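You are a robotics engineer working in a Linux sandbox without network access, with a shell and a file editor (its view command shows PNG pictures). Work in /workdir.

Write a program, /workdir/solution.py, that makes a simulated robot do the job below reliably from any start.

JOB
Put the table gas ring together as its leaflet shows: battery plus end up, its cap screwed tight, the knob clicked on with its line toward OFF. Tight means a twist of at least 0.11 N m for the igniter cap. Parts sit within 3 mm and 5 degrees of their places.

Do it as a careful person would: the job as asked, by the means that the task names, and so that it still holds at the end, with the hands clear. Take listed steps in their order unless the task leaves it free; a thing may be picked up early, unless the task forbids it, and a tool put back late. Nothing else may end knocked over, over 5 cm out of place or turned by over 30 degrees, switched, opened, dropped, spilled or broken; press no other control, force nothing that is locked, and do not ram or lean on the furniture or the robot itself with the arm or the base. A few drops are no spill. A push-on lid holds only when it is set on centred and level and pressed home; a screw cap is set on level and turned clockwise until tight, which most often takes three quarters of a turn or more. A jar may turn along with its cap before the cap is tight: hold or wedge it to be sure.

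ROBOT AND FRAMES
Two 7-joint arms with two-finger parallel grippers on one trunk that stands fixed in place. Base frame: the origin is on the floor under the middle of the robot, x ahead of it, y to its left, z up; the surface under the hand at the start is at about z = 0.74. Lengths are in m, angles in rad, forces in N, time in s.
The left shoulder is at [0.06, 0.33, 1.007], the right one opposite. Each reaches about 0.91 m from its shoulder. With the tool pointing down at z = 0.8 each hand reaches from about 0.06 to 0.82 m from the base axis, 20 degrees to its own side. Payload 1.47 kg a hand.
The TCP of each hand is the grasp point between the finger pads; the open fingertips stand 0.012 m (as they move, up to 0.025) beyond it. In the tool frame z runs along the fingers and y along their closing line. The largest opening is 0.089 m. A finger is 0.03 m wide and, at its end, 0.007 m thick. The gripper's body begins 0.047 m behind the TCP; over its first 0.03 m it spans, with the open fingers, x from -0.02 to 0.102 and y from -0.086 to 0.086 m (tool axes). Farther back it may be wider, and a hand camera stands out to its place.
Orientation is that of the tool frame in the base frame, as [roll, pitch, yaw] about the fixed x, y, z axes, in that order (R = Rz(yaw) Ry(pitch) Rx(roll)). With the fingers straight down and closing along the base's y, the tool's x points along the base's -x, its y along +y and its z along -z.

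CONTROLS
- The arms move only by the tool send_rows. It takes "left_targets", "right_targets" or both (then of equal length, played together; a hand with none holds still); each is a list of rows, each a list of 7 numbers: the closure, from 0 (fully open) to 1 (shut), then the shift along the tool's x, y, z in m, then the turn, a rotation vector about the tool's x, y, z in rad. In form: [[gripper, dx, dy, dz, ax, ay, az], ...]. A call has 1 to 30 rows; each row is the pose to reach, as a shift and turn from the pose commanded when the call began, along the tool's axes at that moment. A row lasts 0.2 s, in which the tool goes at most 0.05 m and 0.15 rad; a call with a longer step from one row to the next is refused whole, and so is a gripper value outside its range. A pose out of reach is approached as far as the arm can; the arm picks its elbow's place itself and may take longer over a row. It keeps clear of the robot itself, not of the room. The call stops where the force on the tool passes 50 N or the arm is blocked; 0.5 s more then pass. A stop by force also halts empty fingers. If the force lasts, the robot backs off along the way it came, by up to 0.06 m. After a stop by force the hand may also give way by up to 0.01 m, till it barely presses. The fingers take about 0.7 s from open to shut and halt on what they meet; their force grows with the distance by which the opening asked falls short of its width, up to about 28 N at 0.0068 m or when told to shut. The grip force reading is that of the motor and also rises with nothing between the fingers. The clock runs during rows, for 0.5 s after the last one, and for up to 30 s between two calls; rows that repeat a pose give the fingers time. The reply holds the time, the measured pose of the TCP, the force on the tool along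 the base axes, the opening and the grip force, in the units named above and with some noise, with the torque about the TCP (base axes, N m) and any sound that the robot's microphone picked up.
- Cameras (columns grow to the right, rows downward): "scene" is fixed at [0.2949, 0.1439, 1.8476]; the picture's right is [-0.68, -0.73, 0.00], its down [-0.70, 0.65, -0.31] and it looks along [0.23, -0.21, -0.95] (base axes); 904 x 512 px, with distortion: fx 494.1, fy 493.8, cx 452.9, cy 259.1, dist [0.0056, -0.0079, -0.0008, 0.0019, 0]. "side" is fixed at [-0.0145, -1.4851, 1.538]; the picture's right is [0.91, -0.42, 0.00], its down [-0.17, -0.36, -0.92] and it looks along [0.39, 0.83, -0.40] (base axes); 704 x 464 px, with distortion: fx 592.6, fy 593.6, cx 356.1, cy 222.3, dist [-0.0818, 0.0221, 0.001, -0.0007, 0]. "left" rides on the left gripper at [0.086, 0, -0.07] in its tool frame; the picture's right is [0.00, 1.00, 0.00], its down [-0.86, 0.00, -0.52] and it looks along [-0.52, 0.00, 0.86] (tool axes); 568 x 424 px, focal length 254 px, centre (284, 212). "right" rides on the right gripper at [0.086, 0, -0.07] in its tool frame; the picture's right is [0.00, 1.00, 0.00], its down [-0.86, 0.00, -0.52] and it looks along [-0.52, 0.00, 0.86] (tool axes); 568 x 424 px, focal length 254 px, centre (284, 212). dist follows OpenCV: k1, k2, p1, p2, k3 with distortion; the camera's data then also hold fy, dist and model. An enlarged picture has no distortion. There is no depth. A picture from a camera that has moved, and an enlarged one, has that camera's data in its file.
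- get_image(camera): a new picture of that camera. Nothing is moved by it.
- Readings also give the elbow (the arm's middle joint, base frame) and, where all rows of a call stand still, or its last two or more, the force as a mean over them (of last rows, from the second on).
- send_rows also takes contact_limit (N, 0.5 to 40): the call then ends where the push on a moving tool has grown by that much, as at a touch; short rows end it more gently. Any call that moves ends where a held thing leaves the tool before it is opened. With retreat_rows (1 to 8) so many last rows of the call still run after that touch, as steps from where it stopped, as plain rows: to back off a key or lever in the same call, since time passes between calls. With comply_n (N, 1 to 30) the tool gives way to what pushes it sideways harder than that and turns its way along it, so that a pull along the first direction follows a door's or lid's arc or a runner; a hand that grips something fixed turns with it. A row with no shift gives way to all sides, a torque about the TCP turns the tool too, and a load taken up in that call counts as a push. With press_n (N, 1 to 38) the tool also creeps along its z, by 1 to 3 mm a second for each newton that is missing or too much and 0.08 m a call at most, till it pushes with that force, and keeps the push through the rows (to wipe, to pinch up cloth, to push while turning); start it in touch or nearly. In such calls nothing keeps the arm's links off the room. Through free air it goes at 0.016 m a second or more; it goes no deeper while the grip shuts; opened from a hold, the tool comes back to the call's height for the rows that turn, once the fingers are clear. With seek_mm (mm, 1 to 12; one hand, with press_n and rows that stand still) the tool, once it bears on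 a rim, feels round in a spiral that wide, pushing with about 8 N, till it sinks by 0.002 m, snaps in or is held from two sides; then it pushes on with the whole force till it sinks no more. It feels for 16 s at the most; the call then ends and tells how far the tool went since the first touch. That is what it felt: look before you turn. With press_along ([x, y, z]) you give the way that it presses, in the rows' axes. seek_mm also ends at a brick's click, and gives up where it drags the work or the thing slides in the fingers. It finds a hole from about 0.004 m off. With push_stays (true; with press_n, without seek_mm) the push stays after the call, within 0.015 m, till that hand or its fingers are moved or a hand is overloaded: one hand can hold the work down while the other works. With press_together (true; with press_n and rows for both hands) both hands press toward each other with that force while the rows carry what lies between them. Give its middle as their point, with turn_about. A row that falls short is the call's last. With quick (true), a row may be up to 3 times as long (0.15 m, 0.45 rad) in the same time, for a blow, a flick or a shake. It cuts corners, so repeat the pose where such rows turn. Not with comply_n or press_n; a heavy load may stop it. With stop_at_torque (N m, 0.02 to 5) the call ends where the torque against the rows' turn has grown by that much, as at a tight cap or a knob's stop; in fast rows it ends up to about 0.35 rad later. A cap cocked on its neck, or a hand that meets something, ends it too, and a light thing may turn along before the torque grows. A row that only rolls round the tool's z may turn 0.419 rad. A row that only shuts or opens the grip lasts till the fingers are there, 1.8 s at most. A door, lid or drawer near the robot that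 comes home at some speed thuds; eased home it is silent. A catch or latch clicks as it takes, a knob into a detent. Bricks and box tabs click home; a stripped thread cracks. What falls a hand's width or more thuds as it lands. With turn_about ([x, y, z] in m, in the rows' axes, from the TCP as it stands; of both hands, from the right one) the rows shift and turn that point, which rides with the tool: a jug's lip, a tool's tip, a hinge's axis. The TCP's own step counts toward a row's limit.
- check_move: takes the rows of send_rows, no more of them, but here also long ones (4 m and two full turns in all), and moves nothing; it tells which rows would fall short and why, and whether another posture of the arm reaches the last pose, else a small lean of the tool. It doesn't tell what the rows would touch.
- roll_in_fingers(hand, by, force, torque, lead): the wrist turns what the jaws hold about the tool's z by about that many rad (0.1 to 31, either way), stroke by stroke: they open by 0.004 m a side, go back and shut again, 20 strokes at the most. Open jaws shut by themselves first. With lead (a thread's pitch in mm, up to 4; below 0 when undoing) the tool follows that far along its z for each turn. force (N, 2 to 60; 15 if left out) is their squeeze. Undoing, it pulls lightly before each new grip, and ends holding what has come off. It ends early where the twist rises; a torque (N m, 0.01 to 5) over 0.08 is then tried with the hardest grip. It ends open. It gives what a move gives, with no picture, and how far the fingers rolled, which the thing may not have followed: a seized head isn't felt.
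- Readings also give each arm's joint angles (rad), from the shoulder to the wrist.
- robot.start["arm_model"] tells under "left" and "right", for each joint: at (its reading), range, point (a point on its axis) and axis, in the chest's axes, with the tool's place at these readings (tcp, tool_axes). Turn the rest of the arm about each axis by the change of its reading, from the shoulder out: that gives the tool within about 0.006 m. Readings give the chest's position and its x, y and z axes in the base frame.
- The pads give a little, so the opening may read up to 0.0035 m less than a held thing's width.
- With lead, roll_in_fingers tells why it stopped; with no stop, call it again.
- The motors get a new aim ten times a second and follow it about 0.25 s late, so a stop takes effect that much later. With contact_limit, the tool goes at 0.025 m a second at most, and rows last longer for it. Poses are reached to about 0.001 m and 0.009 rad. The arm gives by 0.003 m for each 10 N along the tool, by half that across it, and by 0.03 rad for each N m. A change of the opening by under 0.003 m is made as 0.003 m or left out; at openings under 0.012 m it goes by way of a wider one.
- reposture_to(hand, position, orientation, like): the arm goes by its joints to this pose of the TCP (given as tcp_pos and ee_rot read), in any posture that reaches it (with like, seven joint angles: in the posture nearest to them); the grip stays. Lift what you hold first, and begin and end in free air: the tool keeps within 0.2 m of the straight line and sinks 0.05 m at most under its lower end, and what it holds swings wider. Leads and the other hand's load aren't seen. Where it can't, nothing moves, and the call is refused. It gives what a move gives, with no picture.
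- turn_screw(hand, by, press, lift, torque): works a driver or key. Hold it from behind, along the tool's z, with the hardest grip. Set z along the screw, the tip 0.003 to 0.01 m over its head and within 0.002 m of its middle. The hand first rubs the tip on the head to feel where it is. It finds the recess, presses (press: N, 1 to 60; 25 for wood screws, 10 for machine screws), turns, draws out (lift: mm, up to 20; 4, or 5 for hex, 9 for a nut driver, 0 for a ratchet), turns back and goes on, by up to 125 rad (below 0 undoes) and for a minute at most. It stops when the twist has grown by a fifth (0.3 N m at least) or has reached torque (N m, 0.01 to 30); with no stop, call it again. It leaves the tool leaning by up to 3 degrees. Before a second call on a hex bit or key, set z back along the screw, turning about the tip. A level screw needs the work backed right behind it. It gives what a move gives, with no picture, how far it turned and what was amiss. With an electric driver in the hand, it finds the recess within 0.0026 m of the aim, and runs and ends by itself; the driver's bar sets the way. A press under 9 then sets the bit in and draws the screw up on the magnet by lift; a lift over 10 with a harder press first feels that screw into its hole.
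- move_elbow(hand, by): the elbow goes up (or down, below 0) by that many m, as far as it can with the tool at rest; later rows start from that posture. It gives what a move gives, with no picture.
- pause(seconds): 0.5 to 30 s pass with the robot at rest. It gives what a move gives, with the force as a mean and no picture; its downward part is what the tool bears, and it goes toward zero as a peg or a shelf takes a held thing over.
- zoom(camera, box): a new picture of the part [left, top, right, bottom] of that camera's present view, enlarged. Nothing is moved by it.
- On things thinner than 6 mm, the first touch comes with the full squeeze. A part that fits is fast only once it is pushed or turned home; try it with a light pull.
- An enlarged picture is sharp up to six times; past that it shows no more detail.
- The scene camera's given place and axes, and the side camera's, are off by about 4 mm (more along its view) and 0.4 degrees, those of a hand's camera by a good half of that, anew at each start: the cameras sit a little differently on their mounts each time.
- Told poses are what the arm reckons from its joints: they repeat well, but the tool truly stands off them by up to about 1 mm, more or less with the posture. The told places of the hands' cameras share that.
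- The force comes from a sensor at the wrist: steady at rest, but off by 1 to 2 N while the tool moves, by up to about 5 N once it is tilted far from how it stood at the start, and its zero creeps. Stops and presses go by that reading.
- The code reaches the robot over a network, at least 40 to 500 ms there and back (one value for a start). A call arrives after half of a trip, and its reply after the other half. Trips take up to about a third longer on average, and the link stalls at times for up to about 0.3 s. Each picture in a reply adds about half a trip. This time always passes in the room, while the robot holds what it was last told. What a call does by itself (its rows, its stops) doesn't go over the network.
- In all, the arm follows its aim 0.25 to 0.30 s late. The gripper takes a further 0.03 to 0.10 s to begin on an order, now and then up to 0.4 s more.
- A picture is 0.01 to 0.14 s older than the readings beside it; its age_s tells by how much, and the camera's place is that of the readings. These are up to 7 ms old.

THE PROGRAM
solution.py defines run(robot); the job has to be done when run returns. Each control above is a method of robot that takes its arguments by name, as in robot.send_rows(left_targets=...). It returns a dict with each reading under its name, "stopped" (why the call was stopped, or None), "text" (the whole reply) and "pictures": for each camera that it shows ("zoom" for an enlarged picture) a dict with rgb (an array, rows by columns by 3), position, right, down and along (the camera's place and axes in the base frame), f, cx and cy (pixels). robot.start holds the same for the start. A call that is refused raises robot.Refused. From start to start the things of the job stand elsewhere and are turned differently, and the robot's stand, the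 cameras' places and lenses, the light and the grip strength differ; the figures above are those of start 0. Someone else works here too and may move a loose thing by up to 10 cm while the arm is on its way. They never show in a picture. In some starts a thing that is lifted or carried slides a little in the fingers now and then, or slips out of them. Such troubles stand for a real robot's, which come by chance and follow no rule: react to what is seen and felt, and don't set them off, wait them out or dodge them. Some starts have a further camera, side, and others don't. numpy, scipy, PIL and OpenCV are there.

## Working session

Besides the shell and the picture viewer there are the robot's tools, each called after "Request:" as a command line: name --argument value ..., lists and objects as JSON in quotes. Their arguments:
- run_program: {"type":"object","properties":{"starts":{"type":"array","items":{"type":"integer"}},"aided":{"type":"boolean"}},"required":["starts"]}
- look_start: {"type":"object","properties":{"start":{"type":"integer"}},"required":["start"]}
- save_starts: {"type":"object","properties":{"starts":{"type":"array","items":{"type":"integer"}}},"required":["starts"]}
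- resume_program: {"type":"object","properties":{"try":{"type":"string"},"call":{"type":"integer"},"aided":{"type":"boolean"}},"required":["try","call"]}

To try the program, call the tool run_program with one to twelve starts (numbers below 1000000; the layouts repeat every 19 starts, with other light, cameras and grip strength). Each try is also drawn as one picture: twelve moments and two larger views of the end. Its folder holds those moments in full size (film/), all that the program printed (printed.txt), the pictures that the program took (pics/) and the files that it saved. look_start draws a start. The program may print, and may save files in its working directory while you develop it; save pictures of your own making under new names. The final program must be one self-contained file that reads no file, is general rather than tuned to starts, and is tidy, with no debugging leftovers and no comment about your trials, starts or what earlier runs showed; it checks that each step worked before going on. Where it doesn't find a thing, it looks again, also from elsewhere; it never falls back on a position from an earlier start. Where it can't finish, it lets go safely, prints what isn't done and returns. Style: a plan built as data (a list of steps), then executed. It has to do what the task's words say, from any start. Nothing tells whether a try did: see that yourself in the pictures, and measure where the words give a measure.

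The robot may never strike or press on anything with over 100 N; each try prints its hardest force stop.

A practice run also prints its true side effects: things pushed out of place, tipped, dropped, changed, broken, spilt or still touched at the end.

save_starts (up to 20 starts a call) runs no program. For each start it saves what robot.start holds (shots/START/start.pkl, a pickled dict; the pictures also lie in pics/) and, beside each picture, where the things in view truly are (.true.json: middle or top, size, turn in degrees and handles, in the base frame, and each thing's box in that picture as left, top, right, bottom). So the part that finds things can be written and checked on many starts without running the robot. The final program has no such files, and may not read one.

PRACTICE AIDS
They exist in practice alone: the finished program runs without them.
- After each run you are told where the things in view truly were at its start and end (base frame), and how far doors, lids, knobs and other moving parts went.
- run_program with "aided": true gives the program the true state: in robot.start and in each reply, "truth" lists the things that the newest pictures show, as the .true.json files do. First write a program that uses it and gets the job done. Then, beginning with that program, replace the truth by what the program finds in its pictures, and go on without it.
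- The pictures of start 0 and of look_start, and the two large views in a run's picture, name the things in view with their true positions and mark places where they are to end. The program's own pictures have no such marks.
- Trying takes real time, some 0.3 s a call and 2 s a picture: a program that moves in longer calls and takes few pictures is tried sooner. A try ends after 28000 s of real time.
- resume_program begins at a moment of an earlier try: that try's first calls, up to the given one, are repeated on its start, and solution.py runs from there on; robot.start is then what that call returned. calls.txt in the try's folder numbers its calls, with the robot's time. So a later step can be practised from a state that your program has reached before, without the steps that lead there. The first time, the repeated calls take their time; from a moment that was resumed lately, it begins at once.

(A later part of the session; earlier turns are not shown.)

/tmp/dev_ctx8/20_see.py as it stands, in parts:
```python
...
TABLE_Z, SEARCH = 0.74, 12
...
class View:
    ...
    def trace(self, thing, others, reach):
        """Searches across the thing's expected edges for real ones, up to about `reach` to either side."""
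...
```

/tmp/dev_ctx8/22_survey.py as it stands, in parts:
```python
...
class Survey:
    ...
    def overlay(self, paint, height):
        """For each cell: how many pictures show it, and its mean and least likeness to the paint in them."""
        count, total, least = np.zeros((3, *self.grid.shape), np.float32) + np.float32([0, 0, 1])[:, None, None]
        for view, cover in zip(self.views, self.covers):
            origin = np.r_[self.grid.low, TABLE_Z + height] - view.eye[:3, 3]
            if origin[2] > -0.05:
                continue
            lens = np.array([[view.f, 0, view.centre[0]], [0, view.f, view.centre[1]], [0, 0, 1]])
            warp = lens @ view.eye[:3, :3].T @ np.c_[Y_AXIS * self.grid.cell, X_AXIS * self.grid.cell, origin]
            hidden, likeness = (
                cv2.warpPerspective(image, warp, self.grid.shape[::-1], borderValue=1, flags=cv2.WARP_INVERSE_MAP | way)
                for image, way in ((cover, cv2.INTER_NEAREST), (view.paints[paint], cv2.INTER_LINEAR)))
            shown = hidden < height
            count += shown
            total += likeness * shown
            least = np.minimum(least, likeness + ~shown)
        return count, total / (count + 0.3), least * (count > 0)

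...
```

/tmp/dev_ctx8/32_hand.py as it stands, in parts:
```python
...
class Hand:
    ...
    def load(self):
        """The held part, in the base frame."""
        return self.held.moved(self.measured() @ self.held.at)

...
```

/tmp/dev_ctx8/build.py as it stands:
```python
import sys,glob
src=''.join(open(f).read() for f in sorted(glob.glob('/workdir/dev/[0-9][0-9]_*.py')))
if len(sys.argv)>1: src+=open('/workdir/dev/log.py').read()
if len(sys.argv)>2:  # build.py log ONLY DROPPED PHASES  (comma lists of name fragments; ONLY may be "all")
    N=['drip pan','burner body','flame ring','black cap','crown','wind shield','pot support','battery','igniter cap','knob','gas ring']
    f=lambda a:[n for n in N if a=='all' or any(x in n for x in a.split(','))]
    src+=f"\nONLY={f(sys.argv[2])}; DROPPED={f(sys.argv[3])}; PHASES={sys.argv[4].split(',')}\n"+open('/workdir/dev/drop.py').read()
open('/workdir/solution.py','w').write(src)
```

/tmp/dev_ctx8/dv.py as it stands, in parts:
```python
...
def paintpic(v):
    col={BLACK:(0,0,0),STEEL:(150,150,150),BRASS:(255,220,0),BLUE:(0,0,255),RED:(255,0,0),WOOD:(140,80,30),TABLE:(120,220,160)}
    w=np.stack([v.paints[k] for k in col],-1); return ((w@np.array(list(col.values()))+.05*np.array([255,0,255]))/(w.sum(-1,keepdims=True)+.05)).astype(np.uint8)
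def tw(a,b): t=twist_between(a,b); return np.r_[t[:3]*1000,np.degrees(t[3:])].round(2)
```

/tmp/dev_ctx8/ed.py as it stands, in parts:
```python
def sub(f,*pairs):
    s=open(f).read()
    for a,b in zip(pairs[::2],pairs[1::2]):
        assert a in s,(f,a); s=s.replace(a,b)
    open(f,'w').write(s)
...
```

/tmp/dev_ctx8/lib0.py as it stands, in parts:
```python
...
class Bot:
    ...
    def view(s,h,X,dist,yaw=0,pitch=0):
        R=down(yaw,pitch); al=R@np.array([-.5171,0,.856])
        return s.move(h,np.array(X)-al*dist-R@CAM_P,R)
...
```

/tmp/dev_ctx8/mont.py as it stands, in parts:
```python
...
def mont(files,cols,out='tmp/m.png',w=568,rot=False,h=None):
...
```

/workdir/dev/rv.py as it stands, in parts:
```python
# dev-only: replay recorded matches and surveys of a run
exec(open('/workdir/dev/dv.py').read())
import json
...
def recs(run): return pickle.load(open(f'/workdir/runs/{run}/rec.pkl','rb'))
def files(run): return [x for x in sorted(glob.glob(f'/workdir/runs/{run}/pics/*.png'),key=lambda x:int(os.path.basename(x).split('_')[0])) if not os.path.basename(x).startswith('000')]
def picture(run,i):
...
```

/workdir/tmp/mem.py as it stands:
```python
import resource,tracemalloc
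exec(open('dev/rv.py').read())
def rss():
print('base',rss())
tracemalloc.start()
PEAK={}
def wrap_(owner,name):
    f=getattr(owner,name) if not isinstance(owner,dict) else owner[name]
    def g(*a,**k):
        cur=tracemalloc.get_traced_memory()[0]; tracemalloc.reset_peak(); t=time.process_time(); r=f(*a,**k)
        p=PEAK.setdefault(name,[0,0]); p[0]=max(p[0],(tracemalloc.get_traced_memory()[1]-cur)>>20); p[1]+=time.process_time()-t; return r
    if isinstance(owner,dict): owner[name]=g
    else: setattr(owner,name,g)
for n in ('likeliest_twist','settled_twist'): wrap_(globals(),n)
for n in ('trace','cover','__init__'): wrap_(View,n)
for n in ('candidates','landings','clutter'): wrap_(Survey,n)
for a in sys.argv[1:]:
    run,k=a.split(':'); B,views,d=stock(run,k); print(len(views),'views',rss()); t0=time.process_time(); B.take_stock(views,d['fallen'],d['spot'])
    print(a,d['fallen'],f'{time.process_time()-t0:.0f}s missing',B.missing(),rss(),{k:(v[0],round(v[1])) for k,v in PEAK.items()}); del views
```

```bash
cd /workdir && cat >> /tmp/ed1.py <<'E'
sub('dev/22_survey.py','''            hidden, likeness = (
                cv2.warpPerspective(image, warp, self.grid.shape[::-1], borderValue=1, flags=cv2.WARP_INVERSE_MAP | way)
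                for image, way in ((cover, cv2.INTER_NEAREST), (view.paints[paint], cv2.INTER_LINEAR)))
            shown = hidden < height
''','''            hidden, painted = (
                cv2.warpPerspective(image, warp, count.shape[::-1], borderValue=255, flags=cv2.WARP_INVERSE_MAP | way)
                for image, way in ((cover, cv2.INTER_NEAREST), (view.paints[paint], cv2.INTER_LINEAR)))
            shown, likeness = hidden < height, painted / np.float32(255)
''')
sub('dev/20_see.py','''        batches = (np.clip(batch @ slopes.T + SEARCH + 1.5, 0, 2 * SEARCH + 2) for batch in np.array_split(tries, 30))
        merit = np.concatenate([strength[rows, batch.astype(int)].sum(axis=1) for batch in batches]) / trace.weight.sum()
''','''        columns = (np.clip(batch @ slopes.T + SEARCH + 1.5, 0, 2 * SEARCH + 2) for batch in np.array_split(tries, 30))
        merit = np.concatenate([strength[rows, each.astype(int)].sum(axis=1) for each in columns]) / trace.weight.sum()
''')
sub('dev/dv.py','np.stack([v.paints[k] for k in col],-1)','np.stack([v.paints[k]/255 for k in col],-1)')
E
python3 /tmp/ed1.py && python3 dev/build.py && awk 'length>120' solution.py; timeout 560 python3 tmp/mem.py 023_start86:1 023_start86:2; cat dev/fake.py | head -50
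```

```text
base {'VmHWM': 86, 'RssAnon': 40}
13 views {'VmHWM': 210, 'RssAnon': 158}
023_start86:1 None 85s missing [] {'VmHWM': 238, 'RssAnon': 178} {'__init__': (46, 0), 'cover': (4, 2), 'candidates': (29, 8), 'trace': (30, 63), 'likeliest_twist': (4, 8), 'settled_twist': (2, 1), 'clutter': (5, 0)}
17 views {'VmHWM': 250, 'RssAnon': 197}
023_start86:2 pot support 186s missing [] {'VmHWM': 277, 'RssAnon': 219} {'__init__': (46, 1), 'cover': (4, 9), 'candidates': (29, 19), 'trace': (30, 201), 'likeliest_twist': (6, 19), 'settled_twist': (3, 3), 'clutter': (5, 1), 'landings': (26, 13)}
# dev-only: kinematic stand-in for the robot; vision is replaced by the truth
exec(open('/workdir/dev/sv.py').read())
class Fake:
    class Refused(Exception): pass
    def __init__(s,n):
        s.start=pickle.load(open(f'/workdir/shots/{n}/start.pkl','rb')); s.t=0; s.q={h:np.array(s.start[h+'_joint angles']) for h in('left','right')}; s.gap={h:.0888 for h in s.q}; s.width=0; s.worst=1
    def state(s,h):
        ch=s.F.hands[h=='right'].chain; T=ch.forward(s.q[h][None])[0][0]
        c,r,_=arm_balls(ch,s.q[h][None]); g=s.wall+.048*ramp(s.front-c[0,:,0]-r,.04,.08)-c[0,:,1]-r; s.worst=min(s.worst,g.min())
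        if g.min()<.018 and (not s.notes or 'ball' not in s.notes[-1]): s.notes.append(f'(ball{g.argmin()} {g.min():.3f} {sys._getframe(1).f_code.co_name[:4]})')
        return {'stopped':None,'text':'snap','fingers rolled':12,h+'_tcp_pos':T[:3,3],h+'_ee_rot':Rotation.from_matrix(T[:3,:3]).as_euler('xyz'),h+'_joint angles':s.q[h],h+'_finger_gap':s.gap[h]}
    def reposture_to(s,hand,position,orientation,like):
        s.t+=abs(s.q[hand]-like).max()/.55+1; s.q[hand]=np.array(like); return s.state(hand)
    def send_rows(s,**k):
        h='left' if 'left_targets' in k else 'right'; H=s.F.hands[h=='right']; rows=k[h+'_targets']; s.t+=.2*len(rows)+.7
        for r in rows:
            q,ok=H.chain.solve(s.q[h][None],(H.aim@pose(r[1:4],turn(r[4:])))[None],6); s.q[h]=q[0]
        if not ok[0] or H.chain.slack(q)[0]<0: s.notes.append('ROWSHORT')
        s.gap[h]=s.width if rows[-1][0]==1 else .089*(1-rows[-1][0]); return s.state(h)
    def roll_in_fingers(s,hand,**k): return {**s.state(hand),'stopped':'torque asked for'}
    def get_image(s,camera): return {'pictures':{camera:s.start['pictures'][camera]}}
Hand.look=lambda s,*a:None
Bench.review=lambda *a:None
Bench.take_stock=lambda *a:None
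Bench.register=lambda *a:False
Robot.survey=lambda s,*a:[s.look_over(h,0) for h in s.hands]
Handler.measure_held=lambda s,hand,target:target
def _confirm(s,hand,part): s.bench.loose.remove(part); s.bench.fitted.append(part)
Handler.confirm=_confirm
_shut=Handler.shut_on
def shut_on(s,hand,part,grip): s.robot.width=grip.width; _shut(s,hand,part,grip)
Handler.shut_on=shut_on
_choose=Chooser.choose
def choose(s,name):
    l=_choose(s,name); s.robot.notes.append('none' if l.hand is None else f"{name.split()[-1][:4]}{'' if l.goal.final else '*'}:{l.hand.side[0]}{l.cost:.1f}/{int(np.degrees(np.arccos(-l.take.tool[2,2].clip(-1,1))))}"); return l
Chooser.choose=choose
_follow=Robot.follow
def follow(s,hand,way):
    if way and hand.held:
        z=max(at[2,3] for at,_ in way)
        if z>1.0: s.robot.notes.append(f'(high {z:.2f})')
    _follow(s,hand,way)
Robot.follow=follow
_rw=roundabout_way
def roundabout_way(*a):
    t=time.time(); w=_rw(*a); NOTES.extend(['(rrt failed)']*(w is None)); return w
NOTES=[]
_turn=Robot.turn_camera
def turn_camera(s,hand,*a):
    r=_turn(s,hand,*a)
```

Request:
run_program --starts '[118,119,121,125,128,130,131,132,133,134,135,136]' --aided false

```text
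start 118: the program ran to its end; ended at 733 s after 421 calls; force stops 0; side effects: none; picture: runs/026_start118/film.png
truly, at the start (base frame, m): drip pan middle [0.578, 0.302, 0.748], turned -98.0 degrees; burner body middle [0.411, -0.192, 0.758], turned 144.0 degrees; brass flame ring middle [0.525, -0.436, 0.747], turned -5.0 degrees; black burner cap middle [0.495, -0.279, 0.747], turned -92.0 degrees; small brass crown middle [0.784, -0.301, 0.751], turned 92.0 degrees; wind shield ring middle [0.371, 0.254, 0.76], turned 79.0 degrees; pot support middle [0.592, -0.175, 0.789], turned 6.0 degrees; pot support middle [0.598, -0.227, 0.789], turned 6.0 degrees; pot support middle [0.603, -0.279, 0.789], turned 6.0 degrees; pot support middle [0.608, -0.331, 0.789], turned 6.0 degrees; battery middle [0.391, 0.054, 0.765], turned 49.0 degrees; igniter cap middle [0.34, 0.054, 0.755], turned -133.0 degrees; gas knob middle [0.473, -0.35, 0.754], turned 74.0 degrees; soap pump middle [0.605, -0.53, 0.824], turned -90.0 degrees; soap pump middle [0.605, -0.59, 0.824], turned -90.0 degrees; screw collar middle [0.485, -0.535, 0.749], turned -90.0 degrees
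truly, at the end (base frame, m): drip pan middle [0.53, 0.039, 0.804], turned -94.0 degrees; burner body middle [0.53, 0.04, 0.819], turned 156.0 degrees; brass flame ring middle [0.53, 0.041, 0.838], turned 20.0 degrees; black burner cap middle [0.53, 0.041, 0.847], turned -111.0 degrees; small brass crown middle [0.53, 0.041, 0.856], turned 153.0 degrees; wind shield ring middle [0.53, 0.04, 0.819], turned 36.0 degrees; pot support middle [0.478, 0.091, 0.835], turned 135.0 degrees; pot support middle [0.581, 0.092, 0.835], turned 45.0 degrees; pot support middle [0.582, -0.011, 0.835], turned -45.0 degrees; pot support middle [0.479, -0.011, 0.835], turned -135.0 degrees; battery middle [0.582, -0.093, 0.821], turned 20.0 degrees; igniter cap middle [0.582, -0.094, 0.835], turned -159.0 degrees; gas knob middle [0.478, -0.094, 0.812], turned -91.0 degrees; pump head middle [0.386, -0.535, 0.751], turned -90.0 degrees; soap pump middle [0.605, -0.53, 0.824], turned -90.0 degrees; screw collar middle [0.485, -0.535, 0.749], turned -90.0 degrees
the gas ring is put together

start 119: the program ran to its end; ended at 714 s after 410 calls; force stops 0; side effects: none; picture: runs/026_start119/film.png
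truly, at the start (base frame, m): drip pan middle [0.656, 0.412, 0.748], turned -89.0 degrees; burner body middle [0.524, -0.266, 0.758], turned 138.0 degrees; brass flame ring middle [0.365, -0.285, 0.747], turned -140.0 degrees; black burner cap middle [0.401, -0.038, 0.747], turned 107.0 degrees; small brass crown middle [0.362, 0.139, 0.751], turned -150.0 degrees; wind shield ring middle [0.444, 0.409, 0.76], turned 158.0 degrees; pot support middle [0.637, -0.129, 0.789], turned 18.0 degrees; pot support middle [0.653, -0.178, 0.789], turned 18.0 degrees; pot support middle [0.669, -0.228, 0.789], turned 18.0 degrees; pot support middle [0.685, -0.277, 0.789], turned 18.0 degrees; battery middle [0.481, -0.162, 0.765], turned 141.0 degrees; igniter cap middle [0.426, 0.231, 0.755], turned -19.0 degrees; gas knob middle [0.389, -0.161, 0.754], turned -5.0 degrees; table gas ring middle [0.591, 0.11, 0.784], turned -90.0 degrees; wooden cell stand middle [0.415, 0.06, 0.75], turned -90.0 degrees; wooden drying block middle [0.666, -0.201, 0.754], turned -72.0 degrees
truly, at the end (base frame, m): drip pan middle [0.58, 0.139, 0.804], turned -106.0 degrees; burner body middle [0.58, 0.14, 0.819], turned -165.0 degrees; brass flame ring middle [0.581, 0.14, 0.838], turned -50.0 degrees; black burner cap middle [0.58, 0.14, 0.847], turned 50.0 degrees; small brass crown middle [0.58, 0.14, 0.856], turned 177.0 degrees; wind shield ring middle [0.581, 0.139, 0.819], turned 93.0 degrees; pot support middle [0.631, 0.089, 0.835], turned -45.0 degrees; pot support middle [0.528, 0.089, 0.835], turned -135.0 degrees; pot support middle [0.528, 0.191, 0.835], turned 135.0 degrees; pot support middle [0.632, 0.191, 0.835], turned 45.0 degrees; battery middle [0.632, 0.005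, 0.821], turned 173.0 degrees; igniter cap middle [0.632, 0.006, 0.835], turned 135.0 degrees; gas knob middle [0.528, 0.006, 0.812], turned -90.0 degrees; pump head middle [0.436, -0.435, 0.751], turned -90.0 degrees; pump head middle [0.436, -0.52, 0.751], turned -90.0 degrees; soap pump middle [0.655, -0.43, 0.824], turned -90.0 degrees
the gas ring is put together

start 121: the program ran to its end; ended at 1033 s after 492 calls; force stops 0; side effects: none; picture: runs/026_start121/film.png
truly, at the start (base frame, m): drip pan middle [0.626, 0.293, 0.748], turned -97.0 degrees; burner body middle [0.542, -0.213, 0.758], turned -87.0 degrees; brass flame ring middle [0.782, -0.359, 0.747], turned 157.0 degrees; black burner cap middle [0.373, -0.124, 0.747], turned 33.0 degrees; small brass crown middle [0.494, -0.432, 0.751], turned -35.0 degrees; wind shield ring middle [0.397, 0.243, 0.76], turned 77.0 degrees; pot support middle [0.652, -0.226, 0.789], turned -5.0 degrees; pot support middle [0.648, -0.278, 0.789], turned -5.0 degrees; pot support middle [0.643, -0.33, 0.789], turned -5.0 degrees; pot support middle [0.638, -0.381, 0.789], turned -5.0 degrees; battery middle [0.454, -0.175, 0.765], turned 147.0 degrees; igniter cap middle [0.403, -0.2, 0.755], turned 98.0 degrees; gas knob middle [0.38, -0.408, 0.754], turned 97.0 degrees; table gas ring middle [0.591, 0.01, 0.784], turned -90.0 degrees; wooden cell stand middle [0.415, -0.04, 0.75], turned -90.0 degrees; pump head middle [0.436, -0.535, 0.751], turned -90.0 degrees
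truly, at the end (base frame, m): drip pan middle [0.579, 0.04, 0.804], turned -126.0 degrees; burner body middle [0.58, 0.04, 0.819], turned -103.0 degrees; brass flame ring middle [0.58, 0.039, 0.838], turned -159.0 degrees; black burner cap middle [0.58, 0.04, 0.847], turned 47.0 degrees; small brass crown middle [0.58, 0.04, 0.856], turned -21.0 degrees; wind shield ring middle [0.58, 0.04, 0.819], turned -31.0 degrees; pot support middle [0.529, 0.091, 0.835], turned 135.0 degrees; pot support middle [0.632, 0.091, 0.835], turned 45.0 degrees; pot support middle [0.528, -0.012, 0.835], turned -135.0 degrees; pot support middle [0.631, -0.012, 0.835], turned -45.0 degrees; battery middle [0.632, -0.094, 0.821], turned -169.0 degrees; igniter cap middle [0.632, -0.094, 0.835], turned -146.0 degrees; gas knob middle [0.528, -0.094, 0.812], turned -90.0 degrees; pump head middle [0.436, -0.535, 0.751], turned -90.0 degrees; pump head middle [0.436, -0.62, 0.751], turned -90.0 degrees; soap pump middle [0.655, -0.53, 0.824], turned -90.0 degrees
lay the drip pan round the jet: the fingers missed the drip pan
set the black cap on the flame ring: the black cap sits askew in the fingers
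setting a part aside: the black cap slipped out of the fingers
the gas ring is put together

start 125: the program ran to its end; ended at 773 s after 422 calls; force stops 0; side effects: none; picture: runs/026_start125/film.png
truly, at the start (base frame, m): drip pan middle [0.694, 0.438, 0.748], turned -126.0 degrees; burner body middle [0.898, -0.165, 0.758], turned -100.0 degrees; brass flame ring middle [0.503, -0.327, 0.747], turned -67.0 degrees; black burner cap middle [0.613, -0.336, 0.747], turned -82.0 degrees; small brass crown middle [0.548, -0.07, 0.751], turned 150.0 degrees; wind shield ring middle [0.49, 0.404, 0.76], turned -172.0 degrees; pot support middle [0.68, -0.09, 0.789], turned 1.0 degrees; pot support middle [0.681, -0.142, 0.789], turned 1.0 degrees; pot support middle [0.682, -0.194, 0.789], turned 1.0 degrees; pot support middle [0.683, -0.246, 0.789], turned 1.0 degrees; battery middle [0.485, 0.28, 0.765], turned 79.0 degrees; igniter cap middle [0.7, 0.283, 0.755], turned 113.0 degrees; gas knob middle [0.483, -0.113, 0.754], turned -176.0 degrees; wooden cell stand middle [0.465, 0.06, 0.75], turned -90.0 degrees; table gas ring middle [0.641, 0.11, 0.784], turned -90.0 degrees; wooden drying block middle [0.687, -0.168, 0.754], turned -89.0 degrees
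truly, at the end (base frame, m): drip pan middle [0.63, 0.14, 0.804], turned -116.0 degrees; burner body middle [0.629, 0.141, 0.819], turned -97.0 degrees; brass flame ring middle [0.63, 0.141, 0.838], turned 82.0 degrees; black burner cap middle [0.629, 0.141, 0.847], turned 55.0 degrees; small brass crown middle [0.63, 0.141, 0.856], turned -172.0 degrees; wind shield ring middle [0.63, 0.139, 0.819], turned 112.0 degrees; pot support middle [0.578, 0.191, 0.835], turned 135.0 degrees; pot support middle [0.681, 0.088, 0.835], turned -45.0 degrees; pot support middle [0.682, 0.191, 0.835], turned 45.0 degrees; pot support middle [0.578, 0.089, 0.835], turned -135.0 degrees; battery middle [0.682, 0.006, 0.821], turned 109.0 degrees; igniter cap middle [0.682, 0.006, 0.835], turned 141.0 degrees; gas knob middle [0.578, 0.006, 0.812], turned -90.0 degrees; pump head middle [0.486, -0.435, 0.751], turned -90.0 degrees; pump head middle [0.486, -0.52, 0.751], turned -90.0 degrees
the gas ring is put together

start 128: the program ran to its end; ended at 813 s after 423 calls; force stops 0; side effects: none; picture: runs/026_start128/film.png
truly, at the start (base frame, m): drip pan middle [0.618, 0.365, 0.748], turned -107.0 degrees; burner body middle [0.466, -0.153, 0.758], turned 125.0 degrees; brass flame ring middle [0.491, -0.4, 0.747], turned -70.0 degrees; black burner cap middle [0.409, 0.169, 0.747], turned -100.0 degrees; small brass crown middle [0.584, -0.351, 0.751], turned -170.0 degrees; wind shield ring middle [0.401, 0.408, 0.76], turned 26.0 degrees; pot support middle [0.655, -0.157, 0.789], turned 2.0 degrees; pot support middle [0.656, -0.209, 0.789], turned 2.0 degrees; pot support middle [0.658, -0.261, 0.789], turned 2.0 degrees; pot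 support middle [0.659, -0.313, 0.789], turned 2.0 degrees; battery middle [0.572, -0.107, 0.765], turned 129.0 degrees; igniter cap middle [0.394, 0.273, 0.755], turned 172.0 degrees; gas knob middle [0.842, -0.302, 0.754], turned -95.0 degrees; soap pump middle [0.655, -0.48, 0.824], turned -90.0 degrees; soap pump middle [0.655, -0.54, 0.824], turned -90.0 degrees; wooden drying block middle [0.662, -0.235, 0.754], turned -88.0 degrees
truly, at the end (base frame, m): drip pan middle [0.579, 0.09, 0.804], turned -157.0 degrees; burner body middle [0.58, 0.09, 0.819], turned 141.0 degrees; brass flame ring middle [0.58, 0.09, 0.838], turned 38.0 degrees; black burner cap middle [0.58, 0.09, 0.847], turned -100.0 degrees; small brass crown middle [0.58, 0.089, 0.856], turned -78.0 degrees; wind shield ring middle [0.58, 0.09, 0.819], turned -51.0 degrees; pot support middle [0.528, 0.038, 0.835], turned -135.0 degrees; pot support middle [0.631, 0.038, 0.835], turned -45.0 degrees; pot support middle [0.632, 0.141, 0.835], turned 45.0 degrees; pot support middle [0.528, 0.141, 0.835], turned 135.0 degrees; battery middle [0.632, -0.044, 0.821], turned 159.0 degrees; igniter cap middle [0.632, -0.044, 0.835], turned -165.0 degrees; gas knob middle [0.528, -0.044, 0.812], turned -90.0 degrees; pump head middle [0.436, -0.485, 0.751], turned -90.0 degrees; pump head middle [0.436, -0.57, 0.751], turned -90.0 degrees; soap pump middle [0.655, -0.48, 0.824], turned -90.0 degrees
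the gas ring is put together

start 130: the program ran to its end; ended at 1086 s after 520 calls; force stops 0; side effects: none; picture: runs/026_start130/film.png
truly, at the start (base frame, m): drip pan middle [0.755, 0.436, 0.748], turned 1.0 degrees; burner body middle [0.457, 0.187, 0.758], turned 107.0 degrees; brass flame ring middle [0.872, -0.223, 0.747], turned 63.0 degrees; black burner cap middle [0.469, -0.058, 0.747], turned 124.0 degrees; small brass crown middle [0.655, -0.298, 0.751], turned -25.0 degrees; wind shield ring middle [0.513, 0.444, 0.76], turned -106.0 degrees; pot support middle [0.688, -0.065, 0.789], turned -10.0 degrees; pot support middle [0.679, -0.116, 0.789], turned -10.0 degrees; pot support middle [0.67, -0.167, 0.789], turned -10.0 degrees; pot support middle [0.661, -0.218, 0.789], turned -10.0 degrees; battery middle [0.443, 0.281, 0.765], turned -58.0 degrees; igniter cap middle [0.555, -0.073, 0.755], turned -104.0 degrees; gas knob middle [0.522, -0.202, 0.754], turned -18.0 degrees; wooden cell stand middle [0.465, 0.11, 0.75], turned -90.0 degrees; soap caddy middle [0.635, -0.67, 0.76], turned -90.0 degrees; pump head middle [0.486, -0.47, 0.751], turned -90.0 degrees
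truly, at the end (base frame, m): drip pan middle [0.631, 0.19, 0.804], turned 26.0 degrees; burner body middle [0.63, 0.19, 0.819], turned 62.0 degrees; brass flame ring middle [0.63, 0.19, 0.838], turned 133.0 degrees; black burner cap middle [0.63, 0.19, 0.847], turned 153.0 degrees; small brass crown middle [0.63, 0.19, 0.856], turned 49.0 degrees; wind shield ring middle [0.63, 0.19, 0.819], turned -154.0 degrees; pot support middle [0.578, 0.241, 0.835], turned 135.0 degrees; pot support middle [0.681, 0.242, 0.835], turned 45.0 degrees; pot support middle [0.578, 0.139, 0.835], turned -135.0 degrees; pot support middle [0.682, 0.139, 0.835], turned -45.0 degrees; battery middle [0.682, 0.056, 0.821], turned 0.0 degrees; igniter cap middle [0.682, 0.056, 0.835], turned -160.0 degrees; gas knob middle [0.578, 0.056, 0.812], turned -90.0 degrees; pump head middle [0.486, -0.47, 0.751], turned -90.0 degrees; pump head middle [0.486, -0.385, 0.751], turned -90.0 degrees
set the burner body on the jet: the fingers met something on their way to the burner body
stand pot support 3 in a socket, arm inward: the pot support slipped out of the fingers
the gas ring is put together

start 131: the program ran to its end; ended at 870 s after 427 calls; force stops 0; side effects: none; picture: runs/026_start131/film.png
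truly, at the start (base frame, m): drip pan middle [0.609, 0.251, 0.748], turned -82.0 degrees; burner body middle [0.419, -0.192, 0.758], turned -3.0 degrees; brass flame ring middle [0.367, -0.279, 0.747], turned 108.0 degrees; black burner cap middle [0.447, -0.393, 0.747], turned -173.0 degrees; small brass crown middle [0.468, -0.475, 0.751], turned -17.0 degrees; wind shield ring middle [0.391, 0.301, 0.76], turned -81.0 degrees; pot support middle [0.561, -0.182, 0.789], turned -4.0 degrees; pot support middle [0.557, -0.234, 0.789], turned -4.0 degrees; pot support middle [0.553, -0.286, 0.789], turned -4.0 degrees; pot support middle [0.549, -0.337, 0.789], turned -4.0 degrees; battery middle [0.329, 0.078, 0.765], turned 124.0 degrees; igniter cap middle [0.39, 0.059, 0.755], turned 86.0 degrees; gas knob middle [0.312, -0.148, 0.754], turned 96.0 degrees; table gas ring middle [0.541, 0.01, 0.784], turned -90.0 degrees; wooden cell stand middle [0.365, -0.04, 0.75], turned -90.0 degrees; wooden drying block middle [0.56, -0.26, 0.754], turned -94.0 degrees
truly, at the end (base frame, m): drip pan middle [0.53, 0.04, 0.804], turned -126.0 degrees; burner body middle [0.53, 0.04, 0.819], turned 27.0 degrees; brass flame ring middle [0.53, 0.04, 0.838], turned 120.0 degrees; black burner cap middle [0.53, 0.04, 0.847], turned -84.0 degrees; small brass crown middle [0.53, 0.041, 0.856], turned 43.0 degrees; wind shield ring middle [0.531, 0.04, 0.819], turned 8.0 degrees; pot support middle [0.479, 0.092, 0.835], turned 135.0 degrees; pot support middle [0.478, -0.011, 0.835], turned -135.0 degrees; pot support middle [0.582, 0.091, 0.835], turned 45.0 degrees; pot support middle [0.581, -0.012, 0.835], turned -45.0 degrees; battery middle [0.582, -0.094, 0.821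], turned 123.0 degrees; igniter cap middle [0.582, -0.094, 0.835], turned 122.0 degrees; gas knob middle [0.478, -0.094, 0.812], turned -90.0 degrees; pump head middle [0.386, -0.535, 0.751], turned -90.0 degrees; soap pump middle [0.605, -0.53, 0.824], turned -90.0 degrees; soap pump middle [0.605, -0.59, 0.824], turned -90.0 degrees
the gas ring is put together

start 132: the program ran to its end; ended at 714 s after 400 calls; force stops 0; side effects: none; picture: runs/026_start132/film.png
truly, at the start (base frame, m): drip pan middle [0.659, 0.417, 0.748], turned -92.0 degrees; burner body middle [0.511, -0.115, 0.758], turned -176.0 degrees; brass flame ring middle [0.506, -0.249, 0.747], turned -151.0 degrees; black burner cap middle [0.419, -0.099, 0.747], turned -110.0 degrees; small brass crown middle [0.476, -0.346, 0.751], turned -47.0 degrees; wind shield ring middle [0.476, 0.387, 0.76], turned -97.0 degrees; pot support middle [0.684, -0.112, 0.789], turned -8.0 degrees; pot support middle [0.676, -0.164, 0.789], turned -8.0 degrees; pot support middle [0.669, -0.215, 0.789], turned -8.0 degrees; pot support middle [0.661, -0.267, 0.789], turned -8.0 degrees; battery middle [0.417, 0.157, 0.765], turned -51.0 degrees; igniter cap middle [0.385, 0.216, 0.755], turned 1.0 degrees; gas knob middle [0.416, -0.216, 0.754], turned 164.0 degrees; wooden cell stand middle [0.415, 0.06, 0.75], turned -90.0 degrees; table gas ring middle [0.591, 0.11, 0.784], turned -90.0 degrees; pump head middle [0.436, -0.435, 0.751], turned -90.0 degrees
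truly, at the end (base frame, m): drip pan middle [0.58, 0.14, 0.804], turned -93.0 degrees; burner body middle [0.58, 0.14, 0.819], turned -133.0 degrees; brass flame ring middle [0.58, 0.141, 0.838], turned -179.0 degrees; black burner cap middle [0.58, 0.14, 0.847], turned -53.0 degrees; small brass crown middle [0.58, 0.141, 0.856], turned -78.0 degrees; wind shield ring middle [0.58, 0.14, 0.819], turned -174.0 degrees; pot support middle [0.529, 0.192, 0.835], turned 135.0 degrees; pot support middle [0.631, 0.089, 0.835], turned -45.0 degrees; pot support middle [0.632, 0.191, 0.835], turned 45.0 degrees; pot support middle [0.529, 0.088, 0.835], turned -135.0 degrees; battery middle [0.632, 0.006, 0.821], turned -98.0 degrees; igniter cap middle [0.632, 0.006, 0.835], turned 135.0 degrees; gas knob middle [0.528, 0.006, 0.812], turned -91.0 degrees; pump head middle [0.436, -0.435, 0.751], turned -90.0 degrees; pump head middle [0.436, -0.52, 0.751], turned -90.0 degrees; soap pump middle [0.655, -0.43, 0.824], turned -90.0 degrees
the gas ring is put together

start 133: the program ran to its end; ended at 693 s after 397 calls; force stops 0; side effects: none; picture: runs/026_start133/film.png
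truly, at the start (base frame, m): drip pan middle [0.674, 0.287, 0.748], turned -119.0 degrees; burner body middle [0.626, -0.274, 0.758], turned 4.0 degrees; brass flame ring middle [0.57, -0.183, 0.747], turned 82.0 degrees; black burner cap middle [0.502, -0.346, 0.747], turned -84.0 degrees; small brass crown middle [0.836, -0.347, 0.751], turned 23.0 degrees; wind shield ring middle [0.478, 0.303, 0.76], turned -15.0 degrees; pot support middle [0.725, -0.184, 0.789], turned -3.0 degrees; pot support middle [0.722, -0.236, 0.789], turned -3.0 degrees; pot support middle [0.72, -0.288, 0.789], turned -3.0 degrees; pot support middle [0.717, -0.34, 0.789], turned -3.0 degrees; battery middle [0.46, -0.25, 0.765], turned 121.0 degrees; igniter cap middle [0.524, 0.191, 0.755], turned -109.0 degrees; gas knob middle [0.444, -0.145, 0.754], turned -164.0 degrees; wooden cell stand middle [0.465, -0.04, 0.75], turned -90.0 degrees; table gas ring middle [0.641, 0.01, 0.784], turned -90.0 degrees; pump head middle [0.486, -0.535, 0.751], turned -90.0 degrees
truly, at the end (base frame, m): drip pan middle [0.63, 0.039, 0.804], turned -164.0 degrees; burner body middle [0.63, 0.041, 0.819], turned -9.0 degrees; brass flame ring middle [0.63, 0.041, 0.838], turned 67.0 degrees; black burner cap middle [0.63, 0.041, 0.847], turned -116.0 degrees; small brass crown middle [0.63, 0.04, 0.856], turned 84.0 degrees; wind shield ring middle [0.63, 0.04, 0.819], turned -91.0 degrees; pot support middle [0.681, 0.092, 0.835], turned 45.0 degrees; pot support middle [0.682, -0.011, 0.835], turned -45.0 degrees; pot support middle [0.579, -0.011, 0.835], turned -135.0 degrees; pot support middle [0.578, 0.092, 0.835], turned 135.0 degrees; battery middle [0.682, -0.094, 0.821],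 turned -163.0 degrees; igniter cap middle [0.682, -0.094, 0.835], turned 112.0 degrees; gas knob middle [0.578, -0.094, 0.812], turned -90.0 degrees; pump head middle [0.486, -0.535, 0.751], turned -90.0 degrees; pump head middle [0.486, -0.62, 0.751], turned -90.0 degrees
the gas ring is put together

start 134: the program ran to its end; ended at 1602 s after 704 calls; force stops 0; side effects: igniter cap on the floor; picture: runs/026_start134/film.png
truly, at the start (base frame, m): drip pan middle [0.663, 0.332, 0.748], turned -81.0 degrees; burner body middle [0.427, -0.284, 0.758], turned 80.0 degrees; brass flame ring middle [0.461, -0.187, 0.747], turned -7.0 degrees; black burner cap middle [0.395, -0.08, 0.747], turned -66.0 degrees; small brass crown middle [0.448, -0.354, 0.751], turned -129.0 degrees; wind shield ring middle [0.479, 0.364, 0.76], turned -11.0 degrees; pot support middle [0.687, -0.181, 0.789], turned -11.0 degrees; pot support middle [0.676, -0.232, 0.789], turned -11.0 degrees; pot support middle [0.666, -0.283, 0.789], turned -11.0 degrees; pot support middle [0.656, -0.334, 0.789], turned -11.0 degrees; battery middle [0.436, 0.21, 0.765], turned 66.0 degrees; igniter cap middle [0.406, 0.159, 0.755], turned 163.0 degrees; gas knob middle [0.547, -0.217, 0.754], turned 144.0 degrees; table gas ring middle [0.591, 0.06, 0.784], turned -90.0 degrees; wooden cell stand middle [0.415, 0.01, 0.75], turned -90.0 degrees; soap pump middle [0.655, -0.48, 0.824], turned -90.0 degrees
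truly, at the end (base frame, m): drip pan middle [0.58, 0.09, 0.804], turned -116.0 degrees; burner body middle [0.58, 0.091, 0.819], turned 36.0 degrees; brass flame ring middle [0.58, 0.09, 0.838], turned 40.0 degrees; black burner cap middle [0.58, 0.09, 0.847], turned -96.0 degrees; small brass crown middle [0.58, 0.09, 0.856], turned 4.0 degrees; wind shield ring middle [0.58, 0.09, 0.819], turned -44.0 degrees; pot support middle [0.529, 0.038, 0.835], turned -135.0 degrees; pot support middle [0.631, 0.142, 0.835], turned 45.0 degrees; pot support middle [0.529, 0.142, 0.835], turned 135.0 degrees; pot support middle [0.631, 0.039, 0.835], turned -45.0 degrees; battery middle [0.632, -0.043, 0.821], turned 52.0 degrees; igniter cap middle [0.84, 0.047, 0.015], turned -43.0 degrees; gas knob middle [0.547, -0.217, 0.754], turned 144.0 degrees; pump head middle [0.436, -0.485, 0.751], turned -90.0 degrees; pump head middle [0.436, -0.57, 0.751], turned -90.0 degrees; soap pump middle [0.655, -0.48, 0.824], turned -90.0 degrees
set the crown in the black cap: the crown slipped out of the fingers
set the igniter cap on: the igniter cap slipped out of the fingers
set the igniter cap on: the igniter cap is not in sight
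set the igniter cap on: the igniter cap is not in sight
set the igniter cap on: no hand gets at the igniter cap
set the igniter cap on: the igniter cap is not in sight
set the igniter cap on: the igniter cap is not where it was
not done: set the igniter cap on; screw the igniter cap tight; set the knob on its shaft, line toward OFF; click the knob on; look the gas ring over

start 135: the program ran to its end; ended at 770 s after 407 calls; force stops 0; side effects: none; picture: runs/026_start135/film.png
truly, at the start (base frame, m): drip pan middle [0.629, 0.279, 0.748], turned 88.0 degrees; burner body middle [0.484, -0.362, 0.758], turned 94.0 degrees; brass flame ring middle [0.571, -0.356, 0.747], turned 176.0 degrees; black burner cap middle [0.393, -0.427, 0.747], turned -72.0 degrees; small brass crown middle [0.526, -0.2, 0.751], turned 106.0 degrees; wind shield ring middle [0.442, 0.304, 0.76], turned 51.0 degrees; pot support middle [0.661, -0.204, 0.789], turned 4.0 degrees; pot support middle [0.665, -0.256, 0.789], turned 4.0 degrees; pot support middle [0.668, -0.308, 0.789], turned 4.0 degrees; pot support middle [0.672, -0.36, 0.789], turned 4.0 degrees; battery middle [0.59, -0.248, 0.765], turned 55.0 degrees; igniter cap middle [0.454, -0.21, 0.755], turned 100.0 degrees; gas knob middle [0.476, -0.291, 0.754], turned 3.0 degrees; wooden cell stand middle [0.415, -0.04, 0.75], turned -90.0 degrees; table gas ring middle [0.591, 0.01, 0.784], turned -90.0 degrees; pump head middle [0.436, -0.535, 0.751], turned -90.0 degrees
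truly, at the end (base frame, m): drip pan middle [0.58, 0.039, 0.804], turned 59.0 degrees; burner body middle [0.58, 0.041, 0.819], turned -175.0 degrees; brass flame ring middle [0.58, 0.041, 0.838], turned -138.0 degrees; black burner cap middle [0.58, 0.04, 0.847], turned 52.0 degrees; small brass crown middle [0.58, 0.041, 0.856], turned 121.0 degrees; wind shield ring middle [0.58, 0.039, 0.819], turned -37.0 degrees; pot support middle [0.632, 0.091, 0.835], turned 45.0 degrees; pot support middle [0.528, 0.092, 0.835], turned 135.0 degrees; pot support middle [0.632, -0.011, 0.835], turned -45.0 degrees; pot support middle [0.528, -0.011, 0.835], turned -135.0 degrees; battery middle [0.633, -0.093, 0.821], turned 85.0 degrees; igniter cap middle [0.632, -0.094, 0.835], turned -144.0 degrees; gas knob middle [0.528, -0.094, 0.812], turned -90.0 degrees; pump head middle [0.436, -0.535, 0.751], turned -90.0 degrees; pump head middle [0.436, -0.62, 0.751], turned -90.0 degrees; soap pump middle [0.655, -0.53, 0.824], turned -90.0 degrees
the gas ring is put together

start 136: the program ran to its end; ended at 683 s after 399 calls; force stops 0; side effects: none; picture: runs/026_start136/film.png
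truly, at the start (base frame, m): drip pan middle [0.646, 0.299, 0.748], turned 90.0 degrees; burner body middle [0.531, -0.232, 0.758], turned 67.0 degrees; brass flame ring middle [0.534, -0.374, 0.747], turned 69.0 degrees; black burner cap middle [0.419, -0.31, 0.747], turned 52.0 degrees; small brass crown middle [0.403, -0.199, 0.751], turned 164.0 degrees; wind shield ring middle [0.452, 0.306, 0.76], turned -160.0 degrees; pot support middle [0.685, -0.154, 0.789], turned -2.0 degrees; pot support middle [0.683, -0.206, 0.789], turned -2.0 degrees; pot support middle [0.681, -0.258, 0.789], turned -2.0 degrees; pot support middle [0.68, -0.31, 0.789], turned -2.0 degrees; battery middle [0.388, -0.046, 0.765], turned -56.0 degrees; igniter cap middle [0.431, 0.175, 0.755], turned -169.0 degrees; gas knob middle [0.577, -0.132, 0.754], turned -55.0 degrees; table gas ring middle [0.591, 0.06, 0.784], turned -90.0 degrees; wooden cell stand middle [0.415, 0.01, 0.75], turned -90.0 degrees; pump head middle [0.436, -0.485, 0.751], turned -90.0 degrees
truly, at the end (base frame, m): drip pan middle [0.58, 0.09, 0.804], turned 133.0 degrees; burner body middle [0.579, 0.09, 0.819], turned 66.0 degrees; brass flame ring middle [0.58, 0.091, 0.838], turned 68.0 degrees; black burner cap middle [0.579, 0.091, 0.847], turned 161.0 degrees; small brass crown middle [0.579, 0.091, 0.856], turned -136.0 degrees; wind shield ring middle [0.58, 0.09, 0.819], turned 153.0 degrees; pot support middle [0.632, 0.141, 0.835], turned 45.0 degrees; pot support middle [0.528, 0.039, 0.835], turned -135.0 degrees; pot support middle [0.529, 0.142, 0.835], turned 135.0 degrees; pot support middle [0.631, 0.039, 0.835], turned -45.0 degrees; battery middle [0.632, -0.044, 0.821],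 turned 17.0 degrees; igniter cap middle [0.632, -0.044, 0.835], turned 142.0 degrees; gas knob middle [0.528, -0.044, 0.812], turned -90.0 degrees; pump head middle [0.436, -0.485, 0.751], turned -90.0 degrees; pump head middle [0.436, -0.57, 0.751], turned -90.0 degrees; soap pump middle [0.655, -0.48, 0.824], turned -90.0 degrees
the gas ring is put together
```

View /workdir/runs/026_start134/film.png

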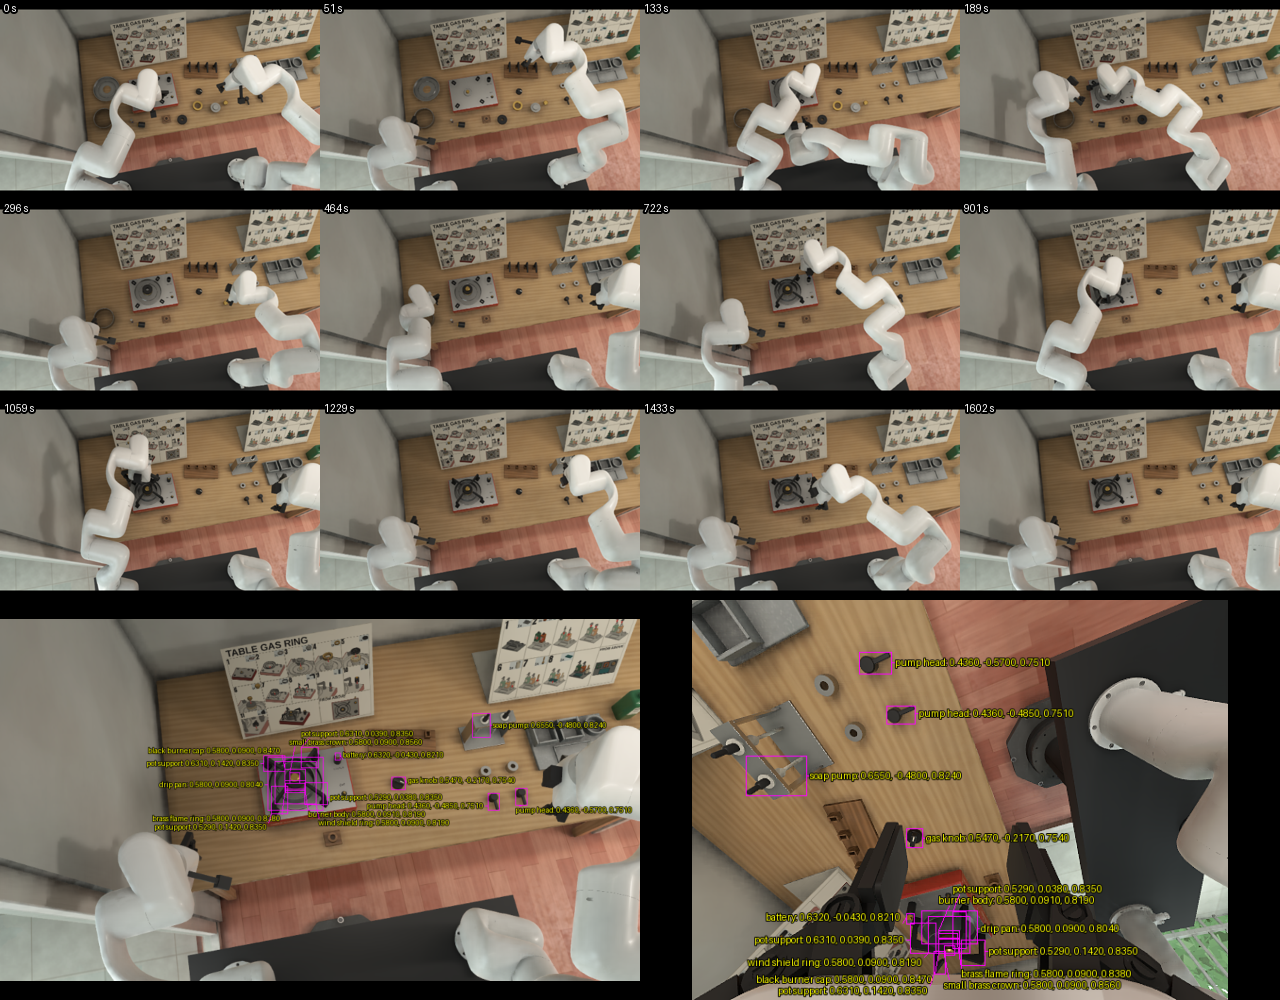

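```bash
cd /workdir && awk '{print $1,$2,$4}' runs/026_start134/calls.txt | sed -n 366,389p | tr '\n' ';'; python3 - <<'E'
import glob,os,json
fs=[x for x in sorted(glob.glob('runs/026_start134/pics/*.png'),key=lambda x:int(os.path.basename(x).split('_')[0])) if not os.path.basename(x).startswith('000')]
calls=[l.split() for l in open('runs/026_start134/calls.txt') if l.split()[-1] in('get_image','zoom')]
print(len(fs),len(calls))
for f,c in zip(fs,calls):
    if 365<int(c[0])<392: print(c[0],os.path.basename(f),json.load(open(f[:-3]+'json'))['position'])
E
```

```text
366 734.6 send_rows;367 735.0 zoom;368 736.1 zoom;369 738.0 send_rows;370 740.1 send_rows;371 740.6 zoom;372 741.5 zoom;373 745.2 reposture_to;374 747.0 reposture_to;375 749.9 reposture_to;376 751.9 reposture_to;377 753.4 send_rows;378 753.8 get_image;379 755.1 send_rows;380 759.4 send_rows;381 760.7 send_rows;382 762.4 send_rows;383 764.1 send_rows;384 765.8 reposture_to;385 767.0 send_rows;386 768.9 send_rows;387 771.5 reposture_to;388 773.2 send_rows;389 773.7 get_image;268 268
367 411_zoom.png [0.7137, -0.0645, 0.9263]
368 412_zoom.png [0.2277, -0.0436, 1.0102]
371 415_zoom.png [0.7139, -0.065, 0.9746]
372 416_zoom.png [0.2277, -0.0436, 1.0102]
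378 422_left.png [0.3987, 0.1319, 0.9576]
389 434_left.png [0.5888, 0.2102, 1.1372]
```

```bash
cd /workdir && cat > tmp/pump.py <<'E'
import glob,os,json,sys,numpy as np,cv2
sys.path.insert(0,'dev'); from mont import mont
run=sys.argv[1]; P=np.array(eval(sys.argv[2])); lo,hi=map(int,sys.argv[3:5])
fs=[x for x in sorted(glob.glob(f'runs/{run}/pics/*.png'),key=lambda x:int(os.path.basename(x).split('_')[0])) if not os.path.basename(x).startswith('000')]
calls=[l.split() for l in open(f'runs/{run}/calls.txt') if l.split()[-1] in('get_image','zoom')]
ims=[]
for f,c in zip(fs,calls):
    j=json.load(open(f[:-3]+'json')); d=P-j['position']; l=np.array([j['right'],j['down'],j['along']])@d
    if l[2]<.03 or not lo<=int(c[0])<=hi: continue
    u=j['f']*l[:2]/l[2]+(j['cx'],j['cy']); im=cv2.imread(f)[...,::-1].copy()
    if 0<u[0]<im.shape[1] and 0<u[1]<im.shape[0] and 'scene' in f or (0<u[0]<im.shape[1] and 0<u[1]<im.shape[0] and l[2]<.25):
        h=int(j['f']/l[2]*.07); t=cv2.resize(cv2.getRectSubPix(im,(2*h,2*h),tuple(map(float,u))),(240,240),interpolation=cv2.INTER_CUBIC)
        cv2.putText(t,f'{c[0]} {c[1]}s',(3,15),0,.5,(255,255,0),1); ims.append(t)
print(len(ims)); mont(ims[:15],5,w=240)
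E
python3 tmp/pump.py 025_start108 "(.555,-.43,.88)" 0 600; awk '{print $1,$2,$4}' runs/025_start108/calls.txt | sed -n 98,122p | tr '\n' ';'
```

```text
6
98 190.4 send_rows;99 190.6 zoom;100 191.5 zoom;101 194.7 send_rows;102 196.7 send_rows;103 197.2 zoom;104 198.2 zoom;105 201.7 reposture_to;106 203.3 reposture_to;107 204.8 reposture_to;108 207.6 reposture_to;109 209.5 send_rows;110 209.7 get_image;111 210.8 send_rows;112 214.7 send_rows;113 215.9 send_rows;114 217.6 send_rows;115 218.7 reposture_to;116 220.5 reposture_to;117 222.2 reposture_to;118 224.2 reposture_to;119 224.4 get_image;120 226.9 reposture_to;121 227.1 get_image;122 229.1 reposture_to;
```

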